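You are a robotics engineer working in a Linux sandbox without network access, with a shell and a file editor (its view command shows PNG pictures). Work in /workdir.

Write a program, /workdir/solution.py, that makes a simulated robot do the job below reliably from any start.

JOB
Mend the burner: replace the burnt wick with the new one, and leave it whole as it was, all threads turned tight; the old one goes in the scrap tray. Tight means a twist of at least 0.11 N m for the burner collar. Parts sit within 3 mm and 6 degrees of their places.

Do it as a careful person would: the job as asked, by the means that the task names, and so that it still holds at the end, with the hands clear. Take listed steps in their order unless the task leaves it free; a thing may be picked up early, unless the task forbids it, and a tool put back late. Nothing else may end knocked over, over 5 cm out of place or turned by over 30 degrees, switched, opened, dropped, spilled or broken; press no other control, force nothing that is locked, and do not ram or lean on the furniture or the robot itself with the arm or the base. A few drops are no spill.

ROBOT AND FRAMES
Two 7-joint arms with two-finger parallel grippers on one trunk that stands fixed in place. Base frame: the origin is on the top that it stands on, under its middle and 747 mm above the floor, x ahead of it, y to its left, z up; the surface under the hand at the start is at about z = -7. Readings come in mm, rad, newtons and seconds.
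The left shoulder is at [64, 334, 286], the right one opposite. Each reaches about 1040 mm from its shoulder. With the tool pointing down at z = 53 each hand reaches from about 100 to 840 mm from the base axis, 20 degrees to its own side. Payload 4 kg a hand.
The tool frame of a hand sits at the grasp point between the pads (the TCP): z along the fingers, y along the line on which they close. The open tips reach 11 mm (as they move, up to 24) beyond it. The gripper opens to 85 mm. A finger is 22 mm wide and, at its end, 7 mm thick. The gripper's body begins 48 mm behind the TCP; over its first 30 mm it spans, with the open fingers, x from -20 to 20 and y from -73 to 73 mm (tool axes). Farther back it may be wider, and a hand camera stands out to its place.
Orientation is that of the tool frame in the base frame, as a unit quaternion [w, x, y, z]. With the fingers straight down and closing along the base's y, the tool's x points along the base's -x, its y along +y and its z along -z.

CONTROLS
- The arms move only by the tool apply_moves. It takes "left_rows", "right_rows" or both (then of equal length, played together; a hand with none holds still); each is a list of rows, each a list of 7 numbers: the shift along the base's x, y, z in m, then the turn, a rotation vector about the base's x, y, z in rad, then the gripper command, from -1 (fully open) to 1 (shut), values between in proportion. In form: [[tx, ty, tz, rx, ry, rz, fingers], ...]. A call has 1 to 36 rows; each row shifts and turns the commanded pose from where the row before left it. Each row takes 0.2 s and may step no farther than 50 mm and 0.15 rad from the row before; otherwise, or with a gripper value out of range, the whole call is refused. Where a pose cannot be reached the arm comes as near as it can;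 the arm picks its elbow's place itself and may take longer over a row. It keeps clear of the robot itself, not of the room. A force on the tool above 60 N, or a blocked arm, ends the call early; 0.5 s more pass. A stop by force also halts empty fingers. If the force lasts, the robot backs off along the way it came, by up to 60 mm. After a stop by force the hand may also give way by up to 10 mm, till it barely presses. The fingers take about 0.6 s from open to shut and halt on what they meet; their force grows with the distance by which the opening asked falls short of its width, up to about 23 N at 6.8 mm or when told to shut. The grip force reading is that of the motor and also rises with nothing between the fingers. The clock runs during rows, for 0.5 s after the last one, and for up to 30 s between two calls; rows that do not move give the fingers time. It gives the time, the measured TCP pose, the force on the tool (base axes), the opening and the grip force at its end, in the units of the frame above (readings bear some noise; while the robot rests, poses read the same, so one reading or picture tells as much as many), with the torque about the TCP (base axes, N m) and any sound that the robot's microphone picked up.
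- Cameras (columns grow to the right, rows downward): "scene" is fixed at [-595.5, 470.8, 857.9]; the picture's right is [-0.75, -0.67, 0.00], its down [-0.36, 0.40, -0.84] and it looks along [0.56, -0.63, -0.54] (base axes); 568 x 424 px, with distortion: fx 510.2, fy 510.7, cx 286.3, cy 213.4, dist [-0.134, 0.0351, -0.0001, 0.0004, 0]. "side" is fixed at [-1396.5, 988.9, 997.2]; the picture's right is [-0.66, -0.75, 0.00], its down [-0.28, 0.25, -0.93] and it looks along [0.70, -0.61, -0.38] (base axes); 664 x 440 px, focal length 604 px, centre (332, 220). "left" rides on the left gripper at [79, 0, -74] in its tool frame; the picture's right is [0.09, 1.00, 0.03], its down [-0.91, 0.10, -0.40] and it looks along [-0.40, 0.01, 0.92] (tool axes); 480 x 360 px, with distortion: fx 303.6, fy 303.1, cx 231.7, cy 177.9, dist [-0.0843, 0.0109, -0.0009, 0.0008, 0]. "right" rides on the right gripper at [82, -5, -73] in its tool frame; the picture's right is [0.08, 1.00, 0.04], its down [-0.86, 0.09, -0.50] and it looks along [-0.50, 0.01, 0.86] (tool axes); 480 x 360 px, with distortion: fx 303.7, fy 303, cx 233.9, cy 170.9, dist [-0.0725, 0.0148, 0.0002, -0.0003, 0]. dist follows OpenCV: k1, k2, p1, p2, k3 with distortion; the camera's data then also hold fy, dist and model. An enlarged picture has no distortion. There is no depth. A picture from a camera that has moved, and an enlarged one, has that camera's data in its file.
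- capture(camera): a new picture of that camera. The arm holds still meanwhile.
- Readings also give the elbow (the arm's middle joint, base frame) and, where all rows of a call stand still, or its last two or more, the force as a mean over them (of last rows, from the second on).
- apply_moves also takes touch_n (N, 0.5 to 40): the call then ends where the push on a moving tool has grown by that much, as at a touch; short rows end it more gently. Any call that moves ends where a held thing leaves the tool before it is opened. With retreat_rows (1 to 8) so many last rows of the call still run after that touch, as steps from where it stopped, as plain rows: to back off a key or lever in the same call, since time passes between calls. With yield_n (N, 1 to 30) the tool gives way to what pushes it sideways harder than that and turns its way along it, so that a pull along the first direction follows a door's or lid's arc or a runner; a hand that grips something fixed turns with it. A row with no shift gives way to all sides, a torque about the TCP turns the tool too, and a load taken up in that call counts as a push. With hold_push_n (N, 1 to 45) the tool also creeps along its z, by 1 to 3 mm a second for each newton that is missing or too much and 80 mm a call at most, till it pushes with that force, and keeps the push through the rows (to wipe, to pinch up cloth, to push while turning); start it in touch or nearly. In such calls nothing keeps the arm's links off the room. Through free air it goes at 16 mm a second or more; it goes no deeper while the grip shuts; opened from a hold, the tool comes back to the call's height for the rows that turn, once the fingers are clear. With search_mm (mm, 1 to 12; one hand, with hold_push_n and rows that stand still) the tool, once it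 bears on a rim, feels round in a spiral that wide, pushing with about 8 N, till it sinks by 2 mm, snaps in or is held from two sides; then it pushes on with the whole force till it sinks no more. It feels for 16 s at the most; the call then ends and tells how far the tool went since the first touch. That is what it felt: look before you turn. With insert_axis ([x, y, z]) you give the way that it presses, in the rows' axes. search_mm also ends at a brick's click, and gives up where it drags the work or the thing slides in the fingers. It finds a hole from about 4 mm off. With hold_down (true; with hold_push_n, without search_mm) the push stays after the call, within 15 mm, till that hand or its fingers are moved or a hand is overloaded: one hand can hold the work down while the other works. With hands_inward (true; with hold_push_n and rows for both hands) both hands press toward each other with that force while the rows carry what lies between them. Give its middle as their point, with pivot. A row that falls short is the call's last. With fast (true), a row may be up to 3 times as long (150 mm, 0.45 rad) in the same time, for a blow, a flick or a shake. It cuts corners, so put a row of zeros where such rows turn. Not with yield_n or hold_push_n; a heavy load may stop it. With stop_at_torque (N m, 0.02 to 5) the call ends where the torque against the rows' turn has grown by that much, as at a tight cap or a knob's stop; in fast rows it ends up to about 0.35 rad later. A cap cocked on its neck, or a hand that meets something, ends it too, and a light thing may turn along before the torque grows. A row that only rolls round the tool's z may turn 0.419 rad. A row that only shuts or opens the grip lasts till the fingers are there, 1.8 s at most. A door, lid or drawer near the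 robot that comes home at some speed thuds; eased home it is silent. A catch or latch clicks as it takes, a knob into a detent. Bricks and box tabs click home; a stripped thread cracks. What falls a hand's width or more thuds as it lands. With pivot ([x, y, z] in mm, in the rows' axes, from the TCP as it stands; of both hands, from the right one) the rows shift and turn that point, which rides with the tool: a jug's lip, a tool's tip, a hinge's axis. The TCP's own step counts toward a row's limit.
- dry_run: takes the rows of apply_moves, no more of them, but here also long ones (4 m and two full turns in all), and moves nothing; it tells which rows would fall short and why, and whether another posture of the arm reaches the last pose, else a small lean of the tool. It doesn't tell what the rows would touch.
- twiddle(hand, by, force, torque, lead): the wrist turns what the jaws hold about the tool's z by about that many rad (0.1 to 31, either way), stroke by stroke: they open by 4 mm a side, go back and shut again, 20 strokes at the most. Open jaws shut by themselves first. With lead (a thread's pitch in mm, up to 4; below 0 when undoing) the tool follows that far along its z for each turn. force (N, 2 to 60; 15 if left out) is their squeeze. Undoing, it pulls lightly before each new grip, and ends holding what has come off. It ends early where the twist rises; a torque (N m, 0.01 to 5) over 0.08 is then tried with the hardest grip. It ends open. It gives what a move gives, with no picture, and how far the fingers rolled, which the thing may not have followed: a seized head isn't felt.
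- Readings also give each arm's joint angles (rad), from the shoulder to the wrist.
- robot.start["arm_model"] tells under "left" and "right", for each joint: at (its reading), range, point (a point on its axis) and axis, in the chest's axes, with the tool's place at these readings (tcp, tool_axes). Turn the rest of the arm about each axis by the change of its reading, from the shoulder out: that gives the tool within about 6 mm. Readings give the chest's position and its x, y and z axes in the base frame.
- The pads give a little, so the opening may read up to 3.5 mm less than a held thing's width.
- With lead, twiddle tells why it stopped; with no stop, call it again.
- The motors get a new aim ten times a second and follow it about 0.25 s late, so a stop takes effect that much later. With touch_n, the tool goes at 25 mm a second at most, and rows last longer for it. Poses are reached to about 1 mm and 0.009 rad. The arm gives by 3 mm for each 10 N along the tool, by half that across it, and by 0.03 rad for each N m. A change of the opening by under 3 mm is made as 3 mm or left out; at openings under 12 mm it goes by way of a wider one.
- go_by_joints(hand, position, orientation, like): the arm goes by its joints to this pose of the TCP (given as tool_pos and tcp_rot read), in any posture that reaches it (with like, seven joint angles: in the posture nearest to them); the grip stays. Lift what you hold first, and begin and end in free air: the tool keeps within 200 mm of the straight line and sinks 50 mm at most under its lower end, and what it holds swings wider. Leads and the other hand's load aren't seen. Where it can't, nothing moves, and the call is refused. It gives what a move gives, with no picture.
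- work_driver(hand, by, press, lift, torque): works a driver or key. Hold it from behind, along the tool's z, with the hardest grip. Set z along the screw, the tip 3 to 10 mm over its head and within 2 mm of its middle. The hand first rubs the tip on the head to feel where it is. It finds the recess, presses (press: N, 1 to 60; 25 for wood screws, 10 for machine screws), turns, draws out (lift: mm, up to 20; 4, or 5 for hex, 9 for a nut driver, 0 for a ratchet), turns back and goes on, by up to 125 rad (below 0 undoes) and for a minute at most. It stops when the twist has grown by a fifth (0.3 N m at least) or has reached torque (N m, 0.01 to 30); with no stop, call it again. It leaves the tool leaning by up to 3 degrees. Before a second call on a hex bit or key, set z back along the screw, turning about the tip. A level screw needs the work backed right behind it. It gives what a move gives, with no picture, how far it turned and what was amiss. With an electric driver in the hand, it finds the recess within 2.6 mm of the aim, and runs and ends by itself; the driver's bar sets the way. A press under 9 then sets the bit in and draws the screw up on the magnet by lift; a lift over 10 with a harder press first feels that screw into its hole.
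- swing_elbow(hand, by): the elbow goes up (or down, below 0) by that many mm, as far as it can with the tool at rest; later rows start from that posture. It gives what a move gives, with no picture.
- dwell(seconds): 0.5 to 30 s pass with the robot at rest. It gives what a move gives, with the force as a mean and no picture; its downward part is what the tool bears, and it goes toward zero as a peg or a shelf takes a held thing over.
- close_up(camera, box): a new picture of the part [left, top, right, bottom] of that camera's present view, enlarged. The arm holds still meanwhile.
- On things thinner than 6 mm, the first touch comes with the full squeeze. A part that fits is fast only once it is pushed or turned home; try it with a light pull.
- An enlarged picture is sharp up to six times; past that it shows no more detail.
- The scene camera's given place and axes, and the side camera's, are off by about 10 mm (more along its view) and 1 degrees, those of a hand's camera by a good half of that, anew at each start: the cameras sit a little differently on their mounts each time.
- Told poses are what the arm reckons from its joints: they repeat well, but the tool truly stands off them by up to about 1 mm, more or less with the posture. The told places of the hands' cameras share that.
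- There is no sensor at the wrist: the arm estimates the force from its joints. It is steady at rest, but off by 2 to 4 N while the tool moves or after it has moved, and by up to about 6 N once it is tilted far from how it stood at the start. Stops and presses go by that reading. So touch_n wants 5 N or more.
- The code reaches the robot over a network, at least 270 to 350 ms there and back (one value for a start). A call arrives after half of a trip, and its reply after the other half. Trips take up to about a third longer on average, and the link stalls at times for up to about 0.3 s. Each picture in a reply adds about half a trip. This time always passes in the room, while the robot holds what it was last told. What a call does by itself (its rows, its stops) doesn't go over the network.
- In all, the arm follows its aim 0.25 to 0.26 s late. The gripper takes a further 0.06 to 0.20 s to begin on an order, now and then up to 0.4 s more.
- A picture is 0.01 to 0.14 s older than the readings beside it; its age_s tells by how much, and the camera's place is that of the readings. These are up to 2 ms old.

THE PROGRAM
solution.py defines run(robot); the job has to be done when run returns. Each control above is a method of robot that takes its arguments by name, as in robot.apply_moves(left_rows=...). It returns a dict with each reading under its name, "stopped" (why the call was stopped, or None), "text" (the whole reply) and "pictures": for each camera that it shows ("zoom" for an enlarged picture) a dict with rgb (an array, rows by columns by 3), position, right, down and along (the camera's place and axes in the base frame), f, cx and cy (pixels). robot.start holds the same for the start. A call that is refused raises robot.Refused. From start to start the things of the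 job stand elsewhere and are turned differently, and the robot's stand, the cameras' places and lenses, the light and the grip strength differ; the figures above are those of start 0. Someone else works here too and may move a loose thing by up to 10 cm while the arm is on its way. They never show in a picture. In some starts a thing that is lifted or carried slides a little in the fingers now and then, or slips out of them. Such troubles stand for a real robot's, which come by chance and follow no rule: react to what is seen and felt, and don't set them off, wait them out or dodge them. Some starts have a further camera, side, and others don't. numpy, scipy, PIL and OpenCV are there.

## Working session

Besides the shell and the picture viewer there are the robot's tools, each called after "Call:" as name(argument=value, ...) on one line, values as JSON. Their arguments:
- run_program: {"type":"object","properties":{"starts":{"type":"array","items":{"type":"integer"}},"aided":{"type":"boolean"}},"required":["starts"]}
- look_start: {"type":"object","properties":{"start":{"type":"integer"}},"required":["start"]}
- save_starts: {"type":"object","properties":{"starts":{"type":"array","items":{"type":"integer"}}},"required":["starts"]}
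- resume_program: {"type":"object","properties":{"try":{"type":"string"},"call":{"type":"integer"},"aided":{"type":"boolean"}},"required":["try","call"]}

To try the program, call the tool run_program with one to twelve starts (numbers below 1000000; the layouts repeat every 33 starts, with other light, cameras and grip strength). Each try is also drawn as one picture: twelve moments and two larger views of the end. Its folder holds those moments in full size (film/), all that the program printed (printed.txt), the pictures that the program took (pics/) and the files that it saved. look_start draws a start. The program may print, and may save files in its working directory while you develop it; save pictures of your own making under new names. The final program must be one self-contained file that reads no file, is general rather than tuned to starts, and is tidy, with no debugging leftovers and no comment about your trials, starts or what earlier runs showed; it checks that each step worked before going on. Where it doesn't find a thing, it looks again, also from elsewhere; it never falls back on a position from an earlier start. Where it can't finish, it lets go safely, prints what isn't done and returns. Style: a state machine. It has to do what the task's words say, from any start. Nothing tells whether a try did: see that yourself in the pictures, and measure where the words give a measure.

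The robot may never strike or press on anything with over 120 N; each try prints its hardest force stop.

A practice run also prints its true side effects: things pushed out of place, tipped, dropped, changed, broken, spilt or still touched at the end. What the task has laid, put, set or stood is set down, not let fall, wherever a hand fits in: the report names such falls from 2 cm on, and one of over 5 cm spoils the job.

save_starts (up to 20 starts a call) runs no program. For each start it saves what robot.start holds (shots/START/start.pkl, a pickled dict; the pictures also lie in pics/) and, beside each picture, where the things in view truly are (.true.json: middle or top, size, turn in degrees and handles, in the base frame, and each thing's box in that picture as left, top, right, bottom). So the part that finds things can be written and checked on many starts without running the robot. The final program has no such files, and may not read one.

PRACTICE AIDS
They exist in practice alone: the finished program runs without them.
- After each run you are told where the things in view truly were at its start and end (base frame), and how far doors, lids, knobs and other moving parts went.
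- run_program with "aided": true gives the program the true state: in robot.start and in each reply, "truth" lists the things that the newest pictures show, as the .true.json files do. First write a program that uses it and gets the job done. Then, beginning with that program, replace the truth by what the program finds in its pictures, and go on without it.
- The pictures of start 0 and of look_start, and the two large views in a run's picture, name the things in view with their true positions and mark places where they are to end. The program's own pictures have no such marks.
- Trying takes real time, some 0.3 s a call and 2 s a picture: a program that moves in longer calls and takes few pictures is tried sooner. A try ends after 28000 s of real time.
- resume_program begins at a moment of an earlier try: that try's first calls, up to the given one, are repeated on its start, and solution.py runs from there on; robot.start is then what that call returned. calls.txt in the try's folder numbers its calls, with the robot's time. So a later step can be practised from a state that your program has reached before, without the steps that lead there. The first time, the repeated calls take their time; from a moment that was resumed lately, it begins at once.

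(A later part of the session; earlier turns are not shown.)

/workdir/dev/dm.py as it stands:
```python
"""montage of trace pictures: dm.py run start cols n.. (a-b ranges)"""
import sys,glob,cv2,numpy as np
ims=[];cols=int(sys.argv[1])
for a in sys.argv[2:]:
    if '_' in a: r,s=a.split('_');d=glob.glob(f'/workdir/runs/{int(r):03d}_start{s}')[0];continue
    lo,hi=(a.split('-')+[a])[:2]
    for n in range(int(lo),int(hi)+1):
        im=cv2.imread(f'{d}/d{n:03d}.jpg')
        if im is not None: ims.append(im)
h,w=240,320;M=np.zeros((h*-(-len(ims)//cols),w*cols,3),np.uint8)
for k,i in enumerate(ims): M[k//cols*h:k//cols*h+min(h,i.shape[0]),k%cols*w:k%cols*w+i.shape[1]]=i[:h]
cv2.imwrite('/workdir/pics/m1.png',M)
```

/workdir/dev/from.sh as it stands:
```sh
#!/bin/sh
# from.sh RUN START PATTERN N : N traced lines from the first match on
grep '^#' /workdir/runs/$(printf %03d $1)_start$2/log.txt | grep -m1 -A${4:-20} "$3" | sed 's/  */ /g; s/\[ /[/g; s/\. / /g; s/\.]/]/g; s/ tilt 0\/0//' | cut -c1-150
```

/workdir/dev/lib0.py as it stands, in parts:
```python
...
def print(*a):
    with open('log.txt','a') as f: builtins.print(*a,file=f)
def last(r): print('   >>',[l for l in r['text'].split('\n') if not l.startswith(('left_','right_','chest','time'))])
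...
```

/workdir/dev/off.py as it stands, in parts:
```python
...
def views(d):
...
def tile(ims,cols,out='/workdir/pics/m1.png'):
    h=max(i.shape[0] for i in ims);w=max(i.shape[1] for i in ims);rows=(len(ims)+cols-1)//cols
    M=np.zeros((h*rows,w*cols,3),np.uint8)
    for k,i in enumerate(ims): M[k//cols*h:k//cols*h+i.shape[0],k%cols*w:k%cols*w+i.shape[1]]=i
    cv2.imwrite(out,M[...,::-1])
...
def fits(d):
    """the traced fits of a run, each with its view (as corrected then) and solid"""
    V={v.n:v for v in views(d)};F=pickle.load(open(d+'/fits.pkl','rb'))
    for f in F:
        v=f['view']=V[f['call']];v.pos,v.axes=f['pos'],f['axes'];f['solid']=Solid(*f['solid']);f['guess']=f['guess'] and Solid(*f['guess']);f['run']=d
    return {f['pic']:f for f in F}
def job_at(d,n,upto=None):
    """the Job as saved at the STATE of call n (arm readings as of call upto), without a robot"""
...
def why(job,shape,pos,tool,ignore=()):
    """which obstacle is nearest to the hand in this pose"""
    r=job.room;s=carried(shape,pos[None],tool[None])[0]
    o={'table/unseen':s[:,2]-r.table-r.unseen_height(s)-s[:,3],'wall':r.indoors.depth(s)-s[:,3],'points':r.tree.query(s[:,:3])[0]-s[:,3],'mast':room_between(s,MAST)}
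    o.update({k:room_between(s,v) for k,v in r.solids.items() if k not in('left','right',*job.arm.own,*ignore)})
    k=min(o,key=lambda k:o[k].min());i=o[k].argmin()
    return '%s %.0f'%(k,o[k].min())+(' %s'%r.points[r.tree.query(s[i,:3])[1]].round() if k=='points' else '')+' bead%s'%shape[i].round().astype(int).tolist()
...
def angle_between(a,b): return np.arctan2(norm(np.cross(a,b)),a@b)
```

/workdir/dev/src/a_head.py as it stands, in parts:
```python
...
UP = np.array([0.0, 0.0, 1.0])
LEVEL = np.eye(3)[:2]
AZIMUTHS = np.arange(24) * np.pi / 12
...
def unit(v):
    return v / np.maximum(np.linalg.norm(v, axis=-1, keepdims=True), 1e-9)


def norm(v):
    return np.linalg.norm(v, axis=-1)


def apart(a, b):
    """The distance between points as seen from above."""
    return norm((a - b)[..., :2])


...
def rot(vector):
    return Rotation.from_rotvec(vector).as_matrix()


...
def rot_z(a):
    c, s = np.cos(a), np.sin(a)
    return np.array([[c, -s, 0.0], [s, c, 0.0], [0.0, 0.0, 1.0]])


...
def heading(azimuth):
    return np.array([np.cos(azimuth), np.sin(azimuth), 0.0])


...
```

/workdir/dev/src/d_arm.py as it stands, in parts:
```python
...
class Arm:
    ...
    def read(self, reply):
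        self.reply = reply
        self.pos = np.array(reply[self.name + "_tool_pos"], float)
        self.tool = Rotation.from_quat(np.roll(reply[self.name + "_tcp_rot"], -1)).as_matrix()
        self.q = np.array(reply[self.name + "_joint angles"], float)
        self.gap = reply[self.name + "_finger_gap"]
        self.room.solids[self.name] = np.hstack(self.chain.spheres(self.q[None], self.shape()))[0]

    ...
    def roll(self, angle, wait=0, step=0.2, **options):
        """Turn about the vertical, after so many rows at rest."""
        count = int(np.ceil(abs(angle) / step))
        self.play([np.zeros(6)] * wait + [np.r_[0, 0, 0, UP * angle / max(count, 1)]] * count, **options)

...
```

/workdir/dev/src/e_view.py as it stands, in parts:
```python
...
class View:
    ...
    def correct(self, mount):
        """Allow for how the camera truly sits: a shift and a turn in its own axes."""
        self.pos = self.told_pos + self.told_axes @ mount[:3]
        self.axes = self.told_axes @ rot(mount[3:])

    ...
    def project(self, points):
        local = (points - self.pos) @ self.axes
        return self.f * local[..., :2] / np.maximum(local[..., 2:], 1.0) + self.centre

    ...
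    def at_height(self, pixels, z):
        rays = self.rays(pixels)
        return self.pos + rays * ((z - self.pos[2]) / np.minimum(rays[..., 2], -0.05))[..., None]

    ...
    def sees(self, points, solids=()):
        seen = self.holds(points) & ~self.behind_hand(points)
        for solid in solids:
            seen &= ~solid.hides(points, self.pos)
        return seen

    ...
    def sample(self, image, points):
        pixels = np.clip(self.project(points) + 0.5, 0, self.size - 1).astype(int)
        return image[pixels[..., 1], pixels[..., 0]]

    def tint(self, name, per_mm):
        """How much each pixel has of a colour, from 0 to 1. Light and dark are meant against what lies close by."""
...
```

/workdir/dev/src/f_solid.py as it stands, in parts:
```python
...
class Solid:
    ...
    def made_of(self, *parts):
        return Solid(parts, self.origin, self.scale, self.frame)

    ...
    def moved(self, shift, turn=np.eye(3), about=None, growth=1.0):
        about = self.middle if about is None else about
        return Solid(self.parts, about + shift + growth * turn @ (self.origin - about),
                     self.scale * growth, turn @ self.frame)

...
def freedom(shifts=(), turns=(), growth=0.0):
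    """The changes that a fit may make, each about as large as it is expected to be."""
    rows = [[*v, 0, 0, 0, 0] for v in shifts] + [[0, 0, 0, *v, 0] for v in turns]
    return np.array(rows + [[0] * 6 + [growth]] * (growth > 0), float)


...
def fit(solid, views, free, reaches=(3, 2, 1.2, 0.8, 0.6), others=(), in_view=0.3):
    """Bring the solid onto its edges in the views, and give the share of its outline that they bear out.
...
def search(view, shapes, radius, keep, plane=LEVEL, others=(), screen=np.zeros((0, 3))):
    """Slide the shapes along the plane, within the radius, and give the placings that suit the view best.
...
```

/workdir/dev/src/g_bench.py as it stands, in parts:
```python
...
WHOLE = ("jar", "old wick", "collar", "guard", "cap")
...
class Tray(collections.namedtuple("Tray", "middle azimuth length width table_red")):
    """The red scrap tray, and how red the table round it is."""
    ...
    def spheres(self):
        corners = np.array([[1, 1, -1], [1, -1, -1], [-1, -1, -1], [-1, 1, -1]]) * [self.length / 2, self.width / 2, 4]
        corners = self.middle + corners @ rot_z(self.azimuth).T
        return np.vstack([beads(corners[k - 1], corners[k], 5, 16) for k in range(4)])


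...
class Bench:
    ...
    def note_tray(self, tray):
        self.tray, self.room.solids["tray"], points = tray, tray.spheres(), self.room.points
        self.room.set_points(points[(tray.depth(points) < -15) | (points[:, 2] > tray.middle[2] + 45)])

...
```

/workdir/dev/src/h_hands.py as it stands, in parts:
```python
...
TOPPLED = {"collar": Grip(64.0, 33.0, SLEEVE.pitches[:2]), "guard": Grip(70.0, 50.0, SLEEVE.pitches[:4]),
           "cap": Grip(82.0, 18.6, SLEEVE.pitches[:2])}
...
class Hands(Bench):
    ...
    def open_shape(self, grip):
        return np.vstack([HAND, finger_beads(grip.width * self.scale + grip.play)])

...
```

```bash
cd /workdir && grep -H " on " runs/0{36,45,51}_start*/log.txt | sed 's/  */ /g; s/\[ /[/g; s/\. / /g; s/runs.0//; s/.log.txt//; s/_start/_/' | grep -E "on [a-z ]+ 0\.[0-5]|tilt ([3-9]|[0-9][0-9]+)/" | cut -c1-130; python dev/dm.py 2 51_15 43 44; dev/from.sh 51 11 "STATE put_guard" 16;  grep -n "DROP\|grip jar" runs/051_start{6,11}/log.txt
```

```text
36_11:#194 on cap 0.31 [6.8 8.3 1.4] 25.5 err [8.6 10.1 -7.6] tilt 105/25 d34
36_11:#713 on old wick 0.33 [0.4 -1.2 -0.3] 24.4 err [0.8 -0.7 -0.6] tilt 0/24 d130
36_11:#859 on new wick 0.79 [0.1 -0.4 0.6] 1.2 err [83.6 -122.3 42.4] tilt 82/1 d157
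36_11:#1291 on collar 0.78 [-1.2 0.2 2.3] 23.7 err [-2.1 0.1 -8.3] tilt 180/24 d231
36_11:#1310 on collar 0.84 [1.7 0.3 10.8] 0.1 err [0.1 0.2 0.1] tilt 180/0 d233
36_2:#291 on collar 0.35 [4.2 4.5 -0.4] 8.9 err [-57.8 -44.5 48.4] tilt 90/9 d48
36_20:#237 on guard 0.19 [0.3 -0.3 0.5] 1.3 err [-28.6 -60.5 51.3] tilt 90/1 d39
36_25:#271 on collar 0.34 [-1.3 6 -0.2] 8.6 err [-64.8 -115.9 55.8] tilt 172/9 d44
36_25:#326 on old wick 0.35 [0.4 -1.9 0.7] 23.3 err [2.1 -2.1 0.1] tilt 0/23 d50
36_25:#545 on old wick 0.22 [6.4 -4.7 0.4] 25.9 err [2.6 -0.1 -0.2] tilt 0/26 d68
36_25:#769 on old wick 0.23 [5.6 -10.6 11.3] 26.5 err [2.1 -6.2 10.8] tilt 0/27 d87
36_25:#1005 on old wick 0.27 [1.7 7.2 8.6] 22.1 err [-4.3 2.7 8.1] tilt 0/22 d111
36_25:#1250 on old wick 0.25 [0.6 -1.7 8.5] 22.0 err [7.2 -3.3 8 ] tilt 0/22 d132
36_25:#1481 on old wick 0.25 [-0.2 -2.2 3.9] 21.6 err [4.5 0.1 3.3] tilt 0/22 d149
36_30:#276 on collar 0.41 [-4.6 4.6 0.1] 6.7 err [-136.1 -42.6 47.2] tilt 47/7 d40
36_32:#348 on collar 0.38 [6.5 -0.4 0.3] 6.8 err [-201.4 55.1 57.3] tilt 0/7 d56
36_32:#409 on old wick 0.30 [3.1 4.5 34.9] 1.2 err [-8.8 -5.1 -11.4] tilt 0/1 d62
36_32:#652 on old wick 0.21 [0.7 -0.2 -1 ] 1.8 err [-11.8 -9.3 -47.3] tilt 0/2 d111
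36_32:#891 on old wick 0.34 [8.4 4.9 34.8] 12.8 err [-3.6 -4.6 -11.6] tilt 0/13 d154
36_32:#1134 on old wick 0.30 [10.7 -1.2 34.4] 1.5 err [-1.7 -10.9 -12 ] tilt 0/2 d199
36_32:#1371 on old wick 0.38 [4.9 5 35.5] 1.8 err [-7.5 -4.7 -10.8] tilt 0/2 d238
36_32:#1617 on old wick 0.22 [0.2 -0.3 -0.5] 1.0 err [-12 -10.1 -46.9] tilt 0/1 d284
45_25:#199 on guard 0.17 [-1.7 0.4 3 ] 13.6 err [-13.3 138.1 51.3] tilt 90/14 d30
45_8:#177 on cap 0.24 [-3.9 -8.6 3.7] 14.1 err [-5.6 5 5 ] tilt 146/14 d24
45_8:#485 on cap 0.25 [8.2 6.8 4.3] 24.8 err [2.9 27.7 5.6] tilt 146/25 d122
51_11:#194 on guard 0.30 [-0.8 -9.1 -0.5] 23.9 err [40.4 -185.3 44.3] tilt 90/24 d35
51_14:#266 on guard 0.24 [8.3 -7.3 -0.6] 22.9 err [37.5 -23.8 -53.8] tilt 0/23 d35
51_14:#444 on new wick 0.75 [-1.9 -1 -0.2] 1.6 err [-194 -32.5 42 ] tilt 82/2 d61
51_15:#326 on guard 0.24 [11.6 -5.1 9.1] 15.8 err [-0.5 3 -0.1] tilt 27/16 d44
51_19:#148 on new wick 0.30 [-8.6 4.7 33.8] 24.0 err [-24.2 64.5 78.2] tilt 82/24 d27
51_6:#512 on old wick 0.27 [-0.2 -1.6 -0.2] 25.0 err [-26.4 -37.4 43.7] tilt 82/25 d76
51_8:#188 on cap 0.27 [4 -10.6 9.7] 25.4 err [3.1 -1.4 3.7] tilt 98/25 d25
#637 STATE put_guard_on left t 1424.1 cpu 191
#642 see guard 1 [180 -164 19] 0.77 err [-0.5 0.4 -0.8] tilt 90/90 d118
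#645 felt [-1 -0.3 -4.3] [1.3 0.5 0.9]
#647 grip guard -8.8
#647 SETBACK put_guard_on the fingers did not get the guard
#659 see jar 3 [224 -339 41] 0.53 err [-0.1 -0.3 -0.4] d119
#667 see guard 1 [155 -157 19] 0.72 err [0.4 0.1 -0.8] tilt 90/90 d120
#669 see guard 1 [154 -158 19] 0.61 err [-0.7 -1.1 -0.8] tilt 90/90 d121
#669 ends guard False
#677 arms [(np.float64(2.0), 'left')]
#677 STATE put_guard_on left t 1500.3 cpu 202
#688 see guard 1 [155 -157 19] 0.69 err [-0.2 0.2 -0.8] tilt 90/90 d122
#691 see guard 1 [154 -158 19] 0.61 err [-0.6 -1.2 -0.8] tilt 90/90 d123
#691 ends guard True
#698 see jar 3 [225 -336 41] 0.55 err [1 2.9 0 ] d124
#701 see jar 3 [221 -340 41] 0.50 err [-3.2 -1.4 0.1] d125
#704 see jar 3 [227 -342 41] 0.55 err [2.7 -2.9 0.1] d126
runs/051_start6/log.txt:55:#183  DROP guard [-51.8  73.2 128.9]
runs/051_start6/log.txt:88:#295  DROP collar [  0.3  -0.4 105.3]
runs/051_start6/log.txt:122:#430  DROP old wick [ 46.2  -4.1 117.8]
runs/051_start11/log.txt:33:#125  grip jar 1.5
runs/051_start11/log.txt:258:#840  grip jar 1.5
```

View /workdir/pics/m1.png

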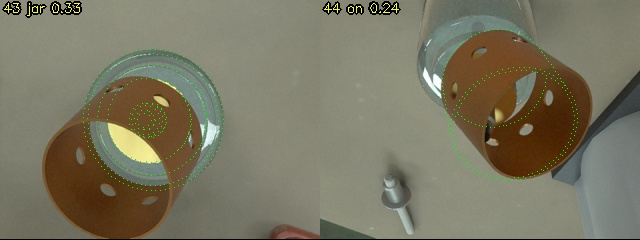

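```bash
cd /workdir && sed -n 110,235p dev/src/f_solid.py
```

```text
        patches = []
        for tube, (tint, weight) in (pair for part in self.parts for pair in TINTS[part].items()):
            a, b, r, bore, _ = self.tubes[tube]
            levels = np.linspace(a, b, 9)[1:-1]
            faces = [(ring * r + UP * z, ring) for z in levels]
            if r - bore < 2:
                faces += [(ring * bore + UP * z, -ring) for z in levels]
            else:
                faces += [(ring * (r + bore) / 2 + UP * z, ring * 0 + UP * side) for z, side in ((a, -1), (b, 1))]
            local, outward = np.concatenate(faces, axis=1)
            facing = (outward * unit(self.local(view.pos) - local)).sum(1) * ~self.hides(self.place(local), view.pos)
            if facing.max() > 0:
                patches.append((tint, weight / max(len(self.parts) - 2, 1), local[facing > 0.7 * facing.max()]))
        if self.is_wick and abs(self.axis[2]) < 0.5:
            for across, along in (((-5, 0, 5), (-5, 115)), ((-24, 24), (15, 35, 55, 75, 95))):
                patches.append(("plain", 1.0, np.array(list(itertools.product([0.0], across, along)))))
        return patches


# ---------------------------------------------------------------- fitting parts to pictures

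Matches = collections.namedtuple("Matches", "local normals pixels sure sought")


def freedom(shifts=(), turns=(), growth=0.0):
    """The changes that a fit may make, each about as large as it is expected to be."""
    rows = [[*v, 0, 0, 0, 0] for v in shifts] + [[0, 0, 0, *v, 0] for v in turns]
    return np.array(rows + [[0] * 6 + [growth]] * (growth > 0), float)


def match_edges(view, solid, reach, others=()):
    """For points on the solid's outline, the picture's likeliest edge within so many mm."""
    per_mm = view.f / norm(solid.middle - view.pos)
    span = max(reach * per_mm, 1.6)
    local, normals = solid.outline(view, max(0.7, 2 / per_mm))
    seen = view.sees(solid.place(local), others)
    local, normals = local[seen], normals[seen]
    if not seen.any():
        return Matches(local, normals, normals, np.zeros(0), len(seen))
    pixels = view.project(solid.place(local))
    offsets = np.linspace(-1.25 * span, 1.25 * span, 21)
    places = (pixels[:, None] + normals[:, None] * offsets[:, None]).astype(np.float32)
    gx, gy, noise = view.slopes(span / 5)
    gx, gy = (cv2.remap(g, places, None, cv2.INTER_CUBIC) for g in (gx, gy))
    nx, ny = normals.T[:, :, None, None]
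    edge = np.sqrt(np.maximum(((gx * nx + gy * ny) ** 2 - 2 * (gx * ny - gy * nx) ** 2).sum(2), 0))
    before, here, after = edge[:, :-2], edge[:, 1:-1], edge[:, 2:]
    sure = np.where((here > before) & (here >= after), here ** 2 / (here ** 2 + noise ** 2), 0)
    best = np.arange(len(local)), (sure * here ** 0.3 * np.exp(-(offsets[1:-1] / span) ** 2)).argmax(1)
    part = 0.5 * (after - before)[best] / np.maximum((2 * here - before - after)[best], 1e-9)
    found = offsets[1:-1][best[1]] + np.clip(part, -0.5, 0.5) * span / 8
    return Matches(local, normals / span, pixels + normals * found[:, None], sure[best], len(seen))


def misses(view, solid, matches):
    """How far the matched edges lie from the outline, as a share of the reach."""
    return ((view.project(solid.place(matches.local)) - matches.pixels) * matches.normals).sum(1)


def settle(errors, x, weights, rounds=3):
    """Robust least squares; each unknown is expected to lie within about 1 of zero."""
    for _ in range(rounds):
        now = errors(x)
        slopes = np.array([(errors(x + 1e-3 * way) - now) / 1e-3 for way in np.eye(len(x))])
        trust = weights / (1 + (now / 0.45) ** 2) ** 2
        x = x - np.linalg.solve((slopes * trust) @ slopes.T + np.eye(len(x)), (slopes * trust) @ now + x)
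    return x


def fit(solid, views, free, reaches=(3, 2, 1.2, 0.8, 0.6), others=(), in_view=0.3):
    """Bring the solid onto its edges in the views, and give the share of its outline that they bear out.

    That share counts for less if less of the outline is in view than expected.
    """
    x = np.zeros(len(free))
    for reach in reaches:
        matches = [match_edges(view, solid.changed(x @ free), reach, others) for view in views]
        sure = np.concatenate([m.sure for m in matches])
        if len(sure) < 10:
            return solid, 0.0

        def errors(trial):
            moved = solid.changed(trial @ free)
            return np.concatenate([misses(view, moved, m) for view, m in zip(views, matches)])

        x = settle(errors, x, 2 * sure)
    count = max(len(sure), in_view * sum(m.sought for m in matches))
    return solid.changed(x @ free), sure @ np.exp(-(errors(x) / 0.7) ** 2) / count


def colour_faults(view, solid, others=()):
    """By how much, from 0 to 1, the view falls short of each of the solid's colours, and their weights."""
    per_mm, faults = view.f / norm(solid.middle - view.pos), []
    for tint, weight, local in solid.skin(view):
        points = solid.place(local)
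        points = points[view.sees(points, others)]
        if len(points):
            faults.append((1 - view.sample(view.tint(tint, per_mm), points).mean(), weight))
    return np.array(faults or [(0.5, 0.6)]).T


def search(view, shapes, radius, keep, plane=LEVEL, others=(), screen=np.zeros((0, 3))):
    """Slide the shapes along the plane, within the radius, and give the placings that suit the view best.

    The other solids may hide a part of a shape; no shape is sought behind the points of the screen.
    """
    centre, wide = shapes[0].middle, radius > 50
    distance = norm(centre - view.pos)
    per_mm = view.f / distance
    step = max(1.6 / per_mm, min(radius / 15, 2.5))
    field, random = view.directions(0.6 * step * per_mm), np.random.default_rng(0)
    line = np.arange(-(radius // step), radius // step + 1) * step
    shifts = np.stack(np.meshgrid(line, line), -1).reshape(-1, 2) @ plane
    shifts = shifts[(norm(shifts) <= radius) & view.holds(centre + shifts, -25 * per_mm)]
    shifts = shifts[cKDTree(view.project(screen)).query(view.project(centre + shifts))[0] > 20 * per_mm]
    tiles = np.round(shifts[:, :2] / (0.36 * distance)) @ [1, 1000]
    found = []
    for tile, shape in itertools.product(np.unique(tiles), shapes):
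        tried = shifts[tiles == tile]
        there = shape.moved(tried.mean(0))
        local, normals = there.outline(view, step)
        order = random.permutation(np.flatnonzero(view.sees(there.place(local), others) | wide))
        if len(order) < 8:
            continue
        edges, wanted = shape.place(local[order]), (normals[order] @ [1, -1j]) ** 2
        skin = [(view.tint(tint, per_mm), weight, shape.place(random.permutation(patch)))
```

```bash
cd /workdir && cat > dev/moves.py <<'E'
"""moves.py RUN_startN name.. : when a thing truly moved"""
import sys,pickle,numpy as np
d='/workdir/runs/'+sys.argv[1];C=pickle.load(open(d+'/record.pkl','rb'));last={}
for n,(name,k,r) in enumerate(C):
    if isinstance(r,dict):
        for t in r.get('truth') or []:
            if t['name'] in sys.argv[2:] and 'centre' in t:
                p=np.array(t['centre']);o=last.get(t['name'])
                if o and np.linalg.norm(p-o[1])>3: print(t['name'],o[0],'->',n,o[1],p,t.get('tilt'))
                last[t['name']]=n,p
E
python dev/moves.py 051_start6 "burner jar" "burnt wick"; python dev/moves.py 051_start11 "scrap tray" "wind guard"; python dev/moves.py 045_start0 "scrap tray"; dev/from.sh 51 6 "DROP old wick" 36
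```

```text
burner jar 328 -> 329 [ 442. -731.   31.] [ 442. -731.   38.] 0
burnt wick 328 -> 329 [ 442. -731.   51.] [ 442. -730.   57.] 0
burner jar 331 -> 332 [ 442. -731.   38.] [ 442. -731.   31.] 0
burnt wick 331 -> 332 [ 442. -730.   58.] [ 442. -731.   51.] 0
burner jar 342 -> 343 [ 443. -731.   31.] [ 445. -734.   31.] 0
burnt wick 342 -> 343 [ 443. -731.   51.] [ 445. -734.   51.] 0
burnt wick 424 -> 425 [ 444. -734.   51.] [ 443. -734.   58.] 0
burnt wick 427 -> 428 [ 443. -734.   58.] [ 443. -734.  120.] 0
burnt wick 429 -> 430 [ 443. -734.  121.] [ 488. -738.  116.] 8
burnt wick 430 -> 431 [ 488. -738.  116.] [ 457. -695.    6.] 82
burnt wick 491 -> 492 [ 457. -695.    6.] [ 462. -697.   10.] 98
burnt wick 492 -> 493 [ 462. -697.   10.] [ 469. -698.    6.] 82
burner jar 555 -> 556 [ 444. -733.   31.] [ 406. -758.   31.] 0
burnt wick 555 -> 556 [ 469. -700.    6.] [ 455. -714.    6.] 82
burnt wick 556 -> 557 [ 455. -714.    6.] [ 455. -714.   89.] 82
burnt wick 558 -> 559 [ 455. -714.   88.] [ 455. -714.   94.] 82
burnt wick 559 -> 560 [ 455. -714.   94.] [ 457. -729.  228.] 101
burnt wick 562 -> 563 [ 457. -729.  227.] [ 435. -729.  227.] 101
burnt wick 564 -> 565 [ 436. -729.  227.] [ 435. -707.  227.] 101
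burnt wick 567 -> 568 [ 435. -707.  227.] [ 426. -371.  227.] 101
burnt wick 570 -> 571 [ 426. -372.  227.] [ 403. -372.  227.] 101
burnt wick 572 -> 573 [ 404. -372.  227.] [ 403. -350.  227.] 101
burnt wick 574 -> 575 [ 403. -350.  227.] [ 437. -367.  378.] 101
burnt wick 577 -> 578 [ 437. -368.  378.] [ 405. -368.  377.] 101
burnt wick 579 -> 580 [ 405. -367.  377.] [ 405. -335.  377.] 101
burnt wick 581 -> 582 [ 405. -336.  377.] [ 562. -368.  298.] 101
burnt wick 584 -> 585 [ 562. -368.  297.] [ 534. -368.  297.] 101
burnt wick 586 -> 587 [ 535. -368.  297.] [ 534. -341.  297.] 101
burnt wick 588 -> 589 [ 535. -341.  297.] [ 428. -363.  227.] 101
burnt wick 591 -> 592 [ 429. -363.  227.] [ 406. -362.  227.] 101
burnt wick 593 -> 594 [ 406. -363.  227.] [ 406. -341.  228.] 101
burnt wick 595 -> 596 [ 406. -341.  227.] [ 485. -520.  294.] 99
burnt wick 596 -> 597 [ 485. -520.  294.] [ 432. -751.  377.] 101
burnt wick 599 -> 600 [ 432. -751.  377.] [ 399. -750.  377.] 101
burnt wick 601 -> 602 [ 400. -751.  377.] [ 400. -719.  377.] 101
burnt wick 603 -> 604 [ 400. -719.  377.] [ 406. -875.   87.] 82
burnt wick 605 -> 606 [ 406. -874.   88.] [ 404. -868.   88.] 83
burnt wick 606 -> 607 [ 404. -868.   88.] [ 404. -869.   16.] 83
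burnt wick 607 -> 608 [ 404. -869.   16.] [ 404. -869.    6.] 83
burnt wick 732 -> 733 [ 404. -869.    6.] [ 404. -869.   89.] 83
burnt wick 734 -> 735 [ 404. -869.   89.] [ 556. -584.   87.] 81
burnt wick 737 -> 738 [ 556. -584.   87.] [ 556. -584.   17.] 81
burnt wick 738 -> 739 [ 556. -584.   17.] [ 557. -584.    6.] 83
burnt wick 751 -> 752 [ 557. -584.    6.] [ 557. -585.   89.] 83
burnt wick 753 -> 754 [ 557. -585.   89.] [ 478. -487.   91.] 87
burnt wick 754 -> 755 [ 478. -487.   91.] [ 412. -387.   56.] 82
burnt wick 758 -> 759 [ 411. -388.   56.] [ 411. -388.   20.] 82
burnt wick 759 -> 760 [ 411. -388.   20.] [ 411. -387.   10.] 83
burner jar 855 -> 856 [ 404. -758.   31.] [ 404. -762.   31.] 0
burner jar 856 -> 857 [ 404. -762.   31.] [ 403. -759.   31.] 0
burner jar 900 -> 901 [ 401. -762.   31.] [ 406. -768.   31.] 0
burner jar 901 -> 902 [ 406. -768.   31.] [ 404. -765.   31.] 0
burner jar 912 -> 913 [ 404. -765.   31.] [ 404. -764.   35.] 0
burner jar 914 -> 915 [ 405. -765.   36.] [ 405. -758.   36.] 0
burner jar 915 -> 916 [ 405. -758.   36.] [ 405. -758.   31.] 0
wind guard 125 -> 126 [ 214. -378.   65.] [ 213. -378.   68.] 0
wind guard 126 -> 127 [ 213. -378.   68.] [ 224. -341.   65.] 0
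wind guard 169 -> 170 [ 223. -340.   65.] [ 223. -340.   72.] 0
wind guard 172 -> 173 [ 223. -340.   72.] [ 223. -340.  119.] 0
wind guard 174 -> 175 [ 223. -340.  119.] [ 178. -184.   22.] 90
wind guard 175 -> 176 [ 178. -184.   22.] [ 181. -164.   20.] 90
wind guard 643 -> 644 [ 181. -164.   20.] [ 176. -165.   20.] 90
scrap tray 643 -> 644 [ 263. -136.    9.] [ 257. -135.    9.] 0
wind guard 644 -> 645 [ 176. -165.   20.] [ 171. -167.   20.] 90
scrap tray 644 -> 645 [ 257. -135.    9.] [ 252. -135.    9.] 0
wind guard 646 -> 647 [ 171. -167.   20.] [ 155. -157.   20.] 90
scrap tray 646 -> 647 [ 252. -136.    9.] [ 241. -139.    9.] 0
scrap tray 391 -> 392 [193. -90.   5.] [189. -87.   5.] 0
#430 DROP old wick [46.2 -4.1 117.8]
#433 SETBACK scrap_old_wick dev drop
#444 see jar 1 [443 -734 31] 0.46 err [-1.1 -0.6 -0.2] d71
#452 see old wick 1 [457 -696 6] 0.38 err [-0.5 -1.2 0 ] tilt 82/82 d72
#474 arms [(np.float64(1.0), 'right')]
#474 STATE scrap_old_wick right t 995.7 cpu 215
#484 see old wick 1 [456 -696 6] 0.46 err [-1 -0.9 0 ] tilt 82/82 d73
#487 see old wick 1 [456 -696 6] 0.39 err [-0.9 -0.9 0 ] tilt 82/82 d74
#490 felt [0.3 -0.7 5.8] [1.9 -1.1 0.4]
#492 grip old wick -12.0
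#492 SETBACK scrap_old_wick the fingers did not get the old wick
#504 see jar 1 [443 -734 31] 0.44 err [-1.2 -0.9 -0.2] d75
#512 on old wick 0.27 [-0.2 -1.6 -0.2] 25.0 err [-26.4 -37.4 43.7] tilt 82/25 d76
#520 see old wick 1 [468 -698 6] 0.47 err [-0.9 -0 0 ] tilt 82/82 d77
#538 arms [(np.float64(1.1), 'right')]
#538 STATE scrap_old_wick right t 1146.8 cpu 257
#548 see old wick 1 [468 -698 6] 0.46 err [-0.9 -0 0 ] tilt 82/82 d78
#551 see old wick 1 [468 -698 6] 0.44 err [-1 -0.3 0 ] tilt 82/82 d79
#554 felt [0.1 -0.5 -4.7] [1.8 1 0.5]
#556 grip old wick -0.3
#558 held old wick 0.31 [5.9 -0.4 1.5] -1.3 err [-2.4 0.3 -0.9] tilt 82/81 d80
#558 SETBACK scrap_old_wick the old wick does not sit in the fingers as it should
#567 see jar 1 [405 -759 31] 0.45 err [-1 -0.6 -0.2] d81
#605 held old wick 0.39 [5.9 -1 0.7] -1.0 err [-1.3 0 -1.6] tilt 82/81 d82
#608 down ('old wick',) [-0.4 -0.5 -1.1] [2.4 1.6 -1.1]
#612 see old wick 1 [404 -869 6] 0.35 err [-0.2 -0.4 0 ] tilt 82/82 d83
#612 SETBACK scrap_old_wick the old wick is not where it was
#623 see jar 1 [405 -758 31] 0.49 err [-1 -0.4 -0.2] d84
#632 see old wick 1 [403 -870 6] 0.46 err [-0.6 -0.5 0 ] tilt 82/82 d85
#656 arms [(np.float64(1.3), 'right')]
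#656 STATE scrap_old_wick right t 1368.5 cpu 310
#666 see old wick 1 [404 -869 6] 0.34 err [-0.2 -0.5 0 ] tilt 82/82 d86
#667 see old wick 1 [403 -870 6] 0.35 err [-0.7 -0.5 0 ] tilt 82/82 d87
#675 see old wick 1 [403 -870 6] 0.45 err [-0.7 -0.5 0 ] tilt 82/82 d88
#678 see old wick 1 [404 -869 6] 0.35 err [-0.2 -0.5 0 ] tilt 82/82 d89
#678 SETBACK scrap_old_wick the old wick is not where it was
#689 see jar 1 [405 -758 31] 0.47 err [-1 -0.4 -0.2] d90
```

```bash
cd /workdir && cat > dev/o_t4.py <<'E'
exec(open('/workdir/dev/off.py').read())
d='/workdir/runs/051_start11'
job=job_at(d,637,644);a=job.arm;job.note_tray(job.tray)
print(job.tray,a.pos,a.tool[:,2],a.gap,job.room.table)
C=pickle.load(open(d+'/record.pkl','rb'))
print([t for t in C[642][2]['truth'] if t['name']=='scrap tray'])
for n in range(641,648):
    r=C[n][2]
    if 'left_tool_pos' in r: print(n,r['left_tool_pos'],r['left_finger_gap'],why(job,job.open_shape(TOPPLED['guard']),np.array(r['left_tool_pos']),a.tool,['guard']))
V={v.n:v for v in views(d)}
ims=[V[642].rgb.copy()]
v=[V[k] for k in V if 659<k<667 and not V[k].zoomed][1];v.correct(a.mount);im=v.rgb.copy()
for p in v.project(job.tray.spheres()[:,:3]): cv2.circle(im,tuple(int(x) for x in p),1,(0,255,0))
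tile(ims+[im],2)
E
python dev/o_t4.py
```

```text
Tray(middle=array([ 253.17, -138.27,   22.28]), azimuth=np.float64(1.9763135357153083), length=144.9178924560547, width=133.2217559814453, table_red=np.float32(0.27543515)) [ 195.5 -170.    34.3] [-0.6   0.27 -0.75] 65.2 -2.719398524615322
[{'name': 'scrap tray', 'top': [263.0, -136.0, 1.0], 'size': [135.0, 103.0], 'yaw': -66.0}, {'name': 'scrap tray', 'centre': [263.0, -136.0, 9.0], 'size': [145.0, 113.0, 25.0], 'yaw': -66.0, 'tilt': 0, 'foot_top_z': [-3.0, 22.0]}]
641 [223.4, -182.6, 67.5] 65.2 tray 26 bead[-6, -36, 11, 6]
643 [222.6, -182.4, 67.4] 65.2 tray 26 bead[-6, -36, 11, 6]
644 [195.5, -170.0, 34.3] 65.2 cap 12 bead[0, -39, -2, 13]
645 [194.8, -170.7, 21.2] 65.2 table/unseen 5 bead[-6, -36, 11, 6]
646 [194.7, -170.7, 29.3] 65.2 tray 9 bead[6, 36, 11, 6]
647 [194.8, -170.8, 29.5] 36.0 tray 9 bead[6, 36, 11, 6]
```

View /workdir/pics/m1.png

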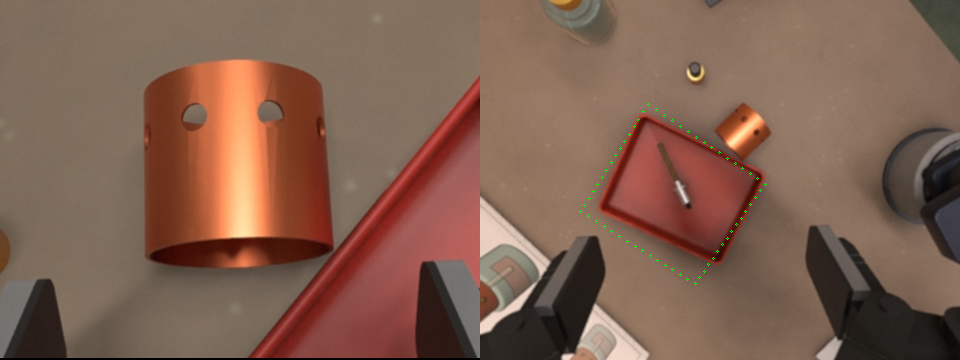

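```bash
cd /workdir && cat > dev/o_tray.py <<'E'
exec(open('/workdir/dev/off.py').read())
def trays_new(view, height):
    red = view.tint("red", 1)
    for level in (0.55, 0.45, 0.65):
        mask = cv2.morphologyEx(np.uint8(red > level), cv2.MORPH_OPEN, np.ones((2, 2)))
        for contour in cv2.findContours(mask, cv2.RETR_EXTERNAL, cv2.CHAIN_APPROX_NONE)[0]:
            rim = view.at_height(contour[:, 0], height)
            area = cv2.contourArea(cv2.convexHull(np.float32(rim[:, :2])))
            if area < 8000:
                continue
            chords = np.roll(rim, 5, axis=0) - np.roll(rim, -5, axis=0)
            azimuth = np.angle(((chords @ [1, 1j, 0]) ** 4).sum()) / 4
            sides = [heading(azimuth + turn) for turn in AZIMUTHS[::6]]
            runs = [rim[unit(np.cross(chords, UP)) @ side > 0.97] @ side for side in sides]
            if min(map(len, runs)) < 15:
                continue
            reaches = np.array([np.percentile(run, 65) for run in runs])
            middle, sizes = reaches @ sides / 2 + height * UP, reaches[:2] + reaches[2:]
            short, long = sorted(sizes)
            if 85 < short < 145 and 110 < long < 200 and 0.85 < area / short / long < 1.4:
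                table_red = np.median(view.sample(red, rim + 15 * unit(rim - middle)))
                yield Tray(middle, azimuth + np.pi / 2 * sizes.argmax(), long, short, table_red)
E_={'old':[],'new':[]}
for d in sorted(glob.glob('/workdir/runs/051_*')+glob.glob('/workdir/runs/045_*')+glob.glob('/workdir/runs/037_*')+glob.glob('/workdir/runs/035_*')):
    S=pickle.load(open(sorted(glob.glob(d+'/s[0-9]*.pkl'),key=os.path.getmtime)[-1],'rb'));M={a[0]:a for a in S['arms']}
    C=pickle.load(open(d+'/record.pkl','rb'));T=None;TT={}
    for n,c in enumerate(C):
        if isinstance(c[2],dict):
            for t in c[2].get('truth') or []:
                if t['name']=='scrap tray' and 'centre' in t: T=t
        TT[n]=T
    for v in views(d):
        if v.zoomed or v.n>900: continue
        if M[v.hand][2]: v.correct(M[v.hand][1])
        t=TT[v.n] or T;c=np.array(t['centre'],float)
        whole=v.sees(c+np.array([[a*t['size'][0]/2,b*t['size'][1]/2,12] for a in(-1,1) for b in(-1,1)])@rot_z(np.radians(t['yaw'])).T).all()
        for k,f in(('old',trays_in),('new',trays_new)):
            r=next(f(v,t['foot_top_z'][1]),None)
            E_[k].append((whole,M[v.hand][2],np.nan if r is None else max(apart(r.middle,c),abs(r.length-max(t['size'][:2]))/2,abs(r.width-min(t['size'][:2]))/2),d[-11:],v.n))
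for k,L in E_.items():
    for w in(True,False):
        e=np.array([l[2] for l in L if l[0]==w and l[1]]);ok=e[~np.isnan(e)]
        print(k,'whole' if w else 'cut',len(e),len(ok),np.percentile(ok,[50,90,99,100]),(ok>6).sum(),(ok>15).sum(),(ok>40).sum())
    print(sorted([(round(l[2]),l[3],l[4]) for l in L if l[2]>25],reverse=True)[:8])
E
python dev/o_tray.py
```

```text
old whole 1195 1189 [ 1.88  3.79  6.37 13.76] 20 0 0
old cut 2503 853 [ 3.33 15.54 33.35 40.75] 181 90 1
[(51, '037_start44', 854), (41, '035_start13', 27), (40, '035_start13', 25), (39, '045_start30', 120), (37, '045_start10', 111), (35, '045_start30', 77), (35, '045_start10', 620), (35, '037_start63', 77)]
new whole 1195 16 [ 9.68  9.99 10.8  10.94] 16 0 0
new cut 2503 8 [10.52 10.93 10.96 10.96] 8 0 0
[]
```

```bash
cd /workdir && cat > dev/o_on.py <<'E'
exec(open('/workdir/dev/off.py').read())
def on_new(rest,seated,views):
    rest=[rest]
    leans = [np.eye(3)] + [rot(0.13 * k * heading(a)) for k in (1, 2, 3, 4, 5) for a in AZIMUTHS[::max(4 - k, 1)]]
    shapes = [seated.moved(height * UP, lean) for height in (0, 4, 9, 16, 24, 34) for lean in leans]
    free = freedom(2 * np.eye(3), 0.04 * LEVEL)
    solid, support = fit(seated, views, free, (1.2, 0.8, 0.6), rest)
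    for shape in [seated.moved(3 * UP)] + [s for view in views for s in search(view, shapes, 18, 6, others=rest)]:
        rival = fit(shape, views, free, others=rest)
        if rival[1] > support + 0.08:
            solid, support = rival
    return solid,support
for d,pic,parts in(('051_start15',44,3),('051_start14',35,3),('051_start11',35,3),('045_start8',209,3),('045_start22',24,4),('051_start6',76,1),('036_start30',40,2),('036_start11',231,2)):
    d='/workdir/runs/'+d;F=fits(d);f=F[pic] if pic in F else F['d%d'%pic];V=[v for v in views(d) if v.zoomed and v.n<f['call']][-1]
    S=pickle.load(open(sorted(glob.glob(d+'/s[0-9]*.pkl'),key=os.path.getmtime)[-1],'rb'));V.correct({a[0]:a[1] for a in S['arms']}[V.hand])
    g=f['guess'];t=time.time();s,u=on_new(g.made_of(*WHOLE[:parts]),g,[V,f['view']])
    print(d[-11:],g.parts,round(u,2),s.middle-g.middle,np.degrees(angle_between(s.axis,UP)).round(),round(time.time()-t,1))
E
python dev/o_on.py
```

```text
051_start15 ('guard',) 0.81 [13.16 -8.26  8.81] 27.0 5.3
051_start14 ('guard',) 0.23 [13.19  1.98  0.05] 32.0 5.3
051_start11 ('guard',) 0.36 [ -0.59 -14.45  -1.3 ] 2.0 5.4
/045_start8 ('guard',) 0.76 [ 0.24 -0.75  0.81] 1.0 4.6
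045_start22 ('cap',) 0.86 [ 0.43 -0.57 -1.06] 0.0 3.8
/051_start6 ('old wick',) 0.29 [2.92 2.86 9.42] 29.0 5.0
036_start30 ('collar',) 0.37 [-5.22 -4.71 -0.95] 36.0 4.0
036_start11 ('collar',) 0.82 [-1.39  0.25  4.66] 36.0 4.0
```

```bash
cd /workdir && python - <<'E'
s=open('dev/o_tray.py').read()
s=s.replace("chords = np.roll(rim, 5, axis=0) - np.roll(rim, -5, axis=0)","chords = np.roll(rim, -5, axis=0) - np.roll(rim, 5, axis=0)")
open('dev/o_tray.py','w').write(s)
E
python dev/o_tray.py
```

```text
old whole 1195 1189 [ 1.88  3.79  6.37 13.76] 20 0 0
old cut 2503 853 [ 3.33 15.54 33.35 40.75] 181 90 1
[(51, '037_start44', 854), (41, '035_start13', 27), (40, '035_start13', 25), (39, '045_start30', 120), (37, '045_start10', 111), (35, '045_start30', 77), (35, '045_start10', 620), (35, '037_start63', 77)]
new whole 1195 1189 [1.78 3.37 5.86 9.14] 11 0 0
new cut 2503 854 [ 3.36 17.8  35.77 43.81] 221 124 3
[(51, '037_start44', 854), (44, '035_start13', 27), (43, '035_start13', 25), (40, '037_start65', 124), (39, '045_start30', 120), (39, '/045_start8', 516), (37, '045_start10', 620), (37, '035_start23', 72)]
```

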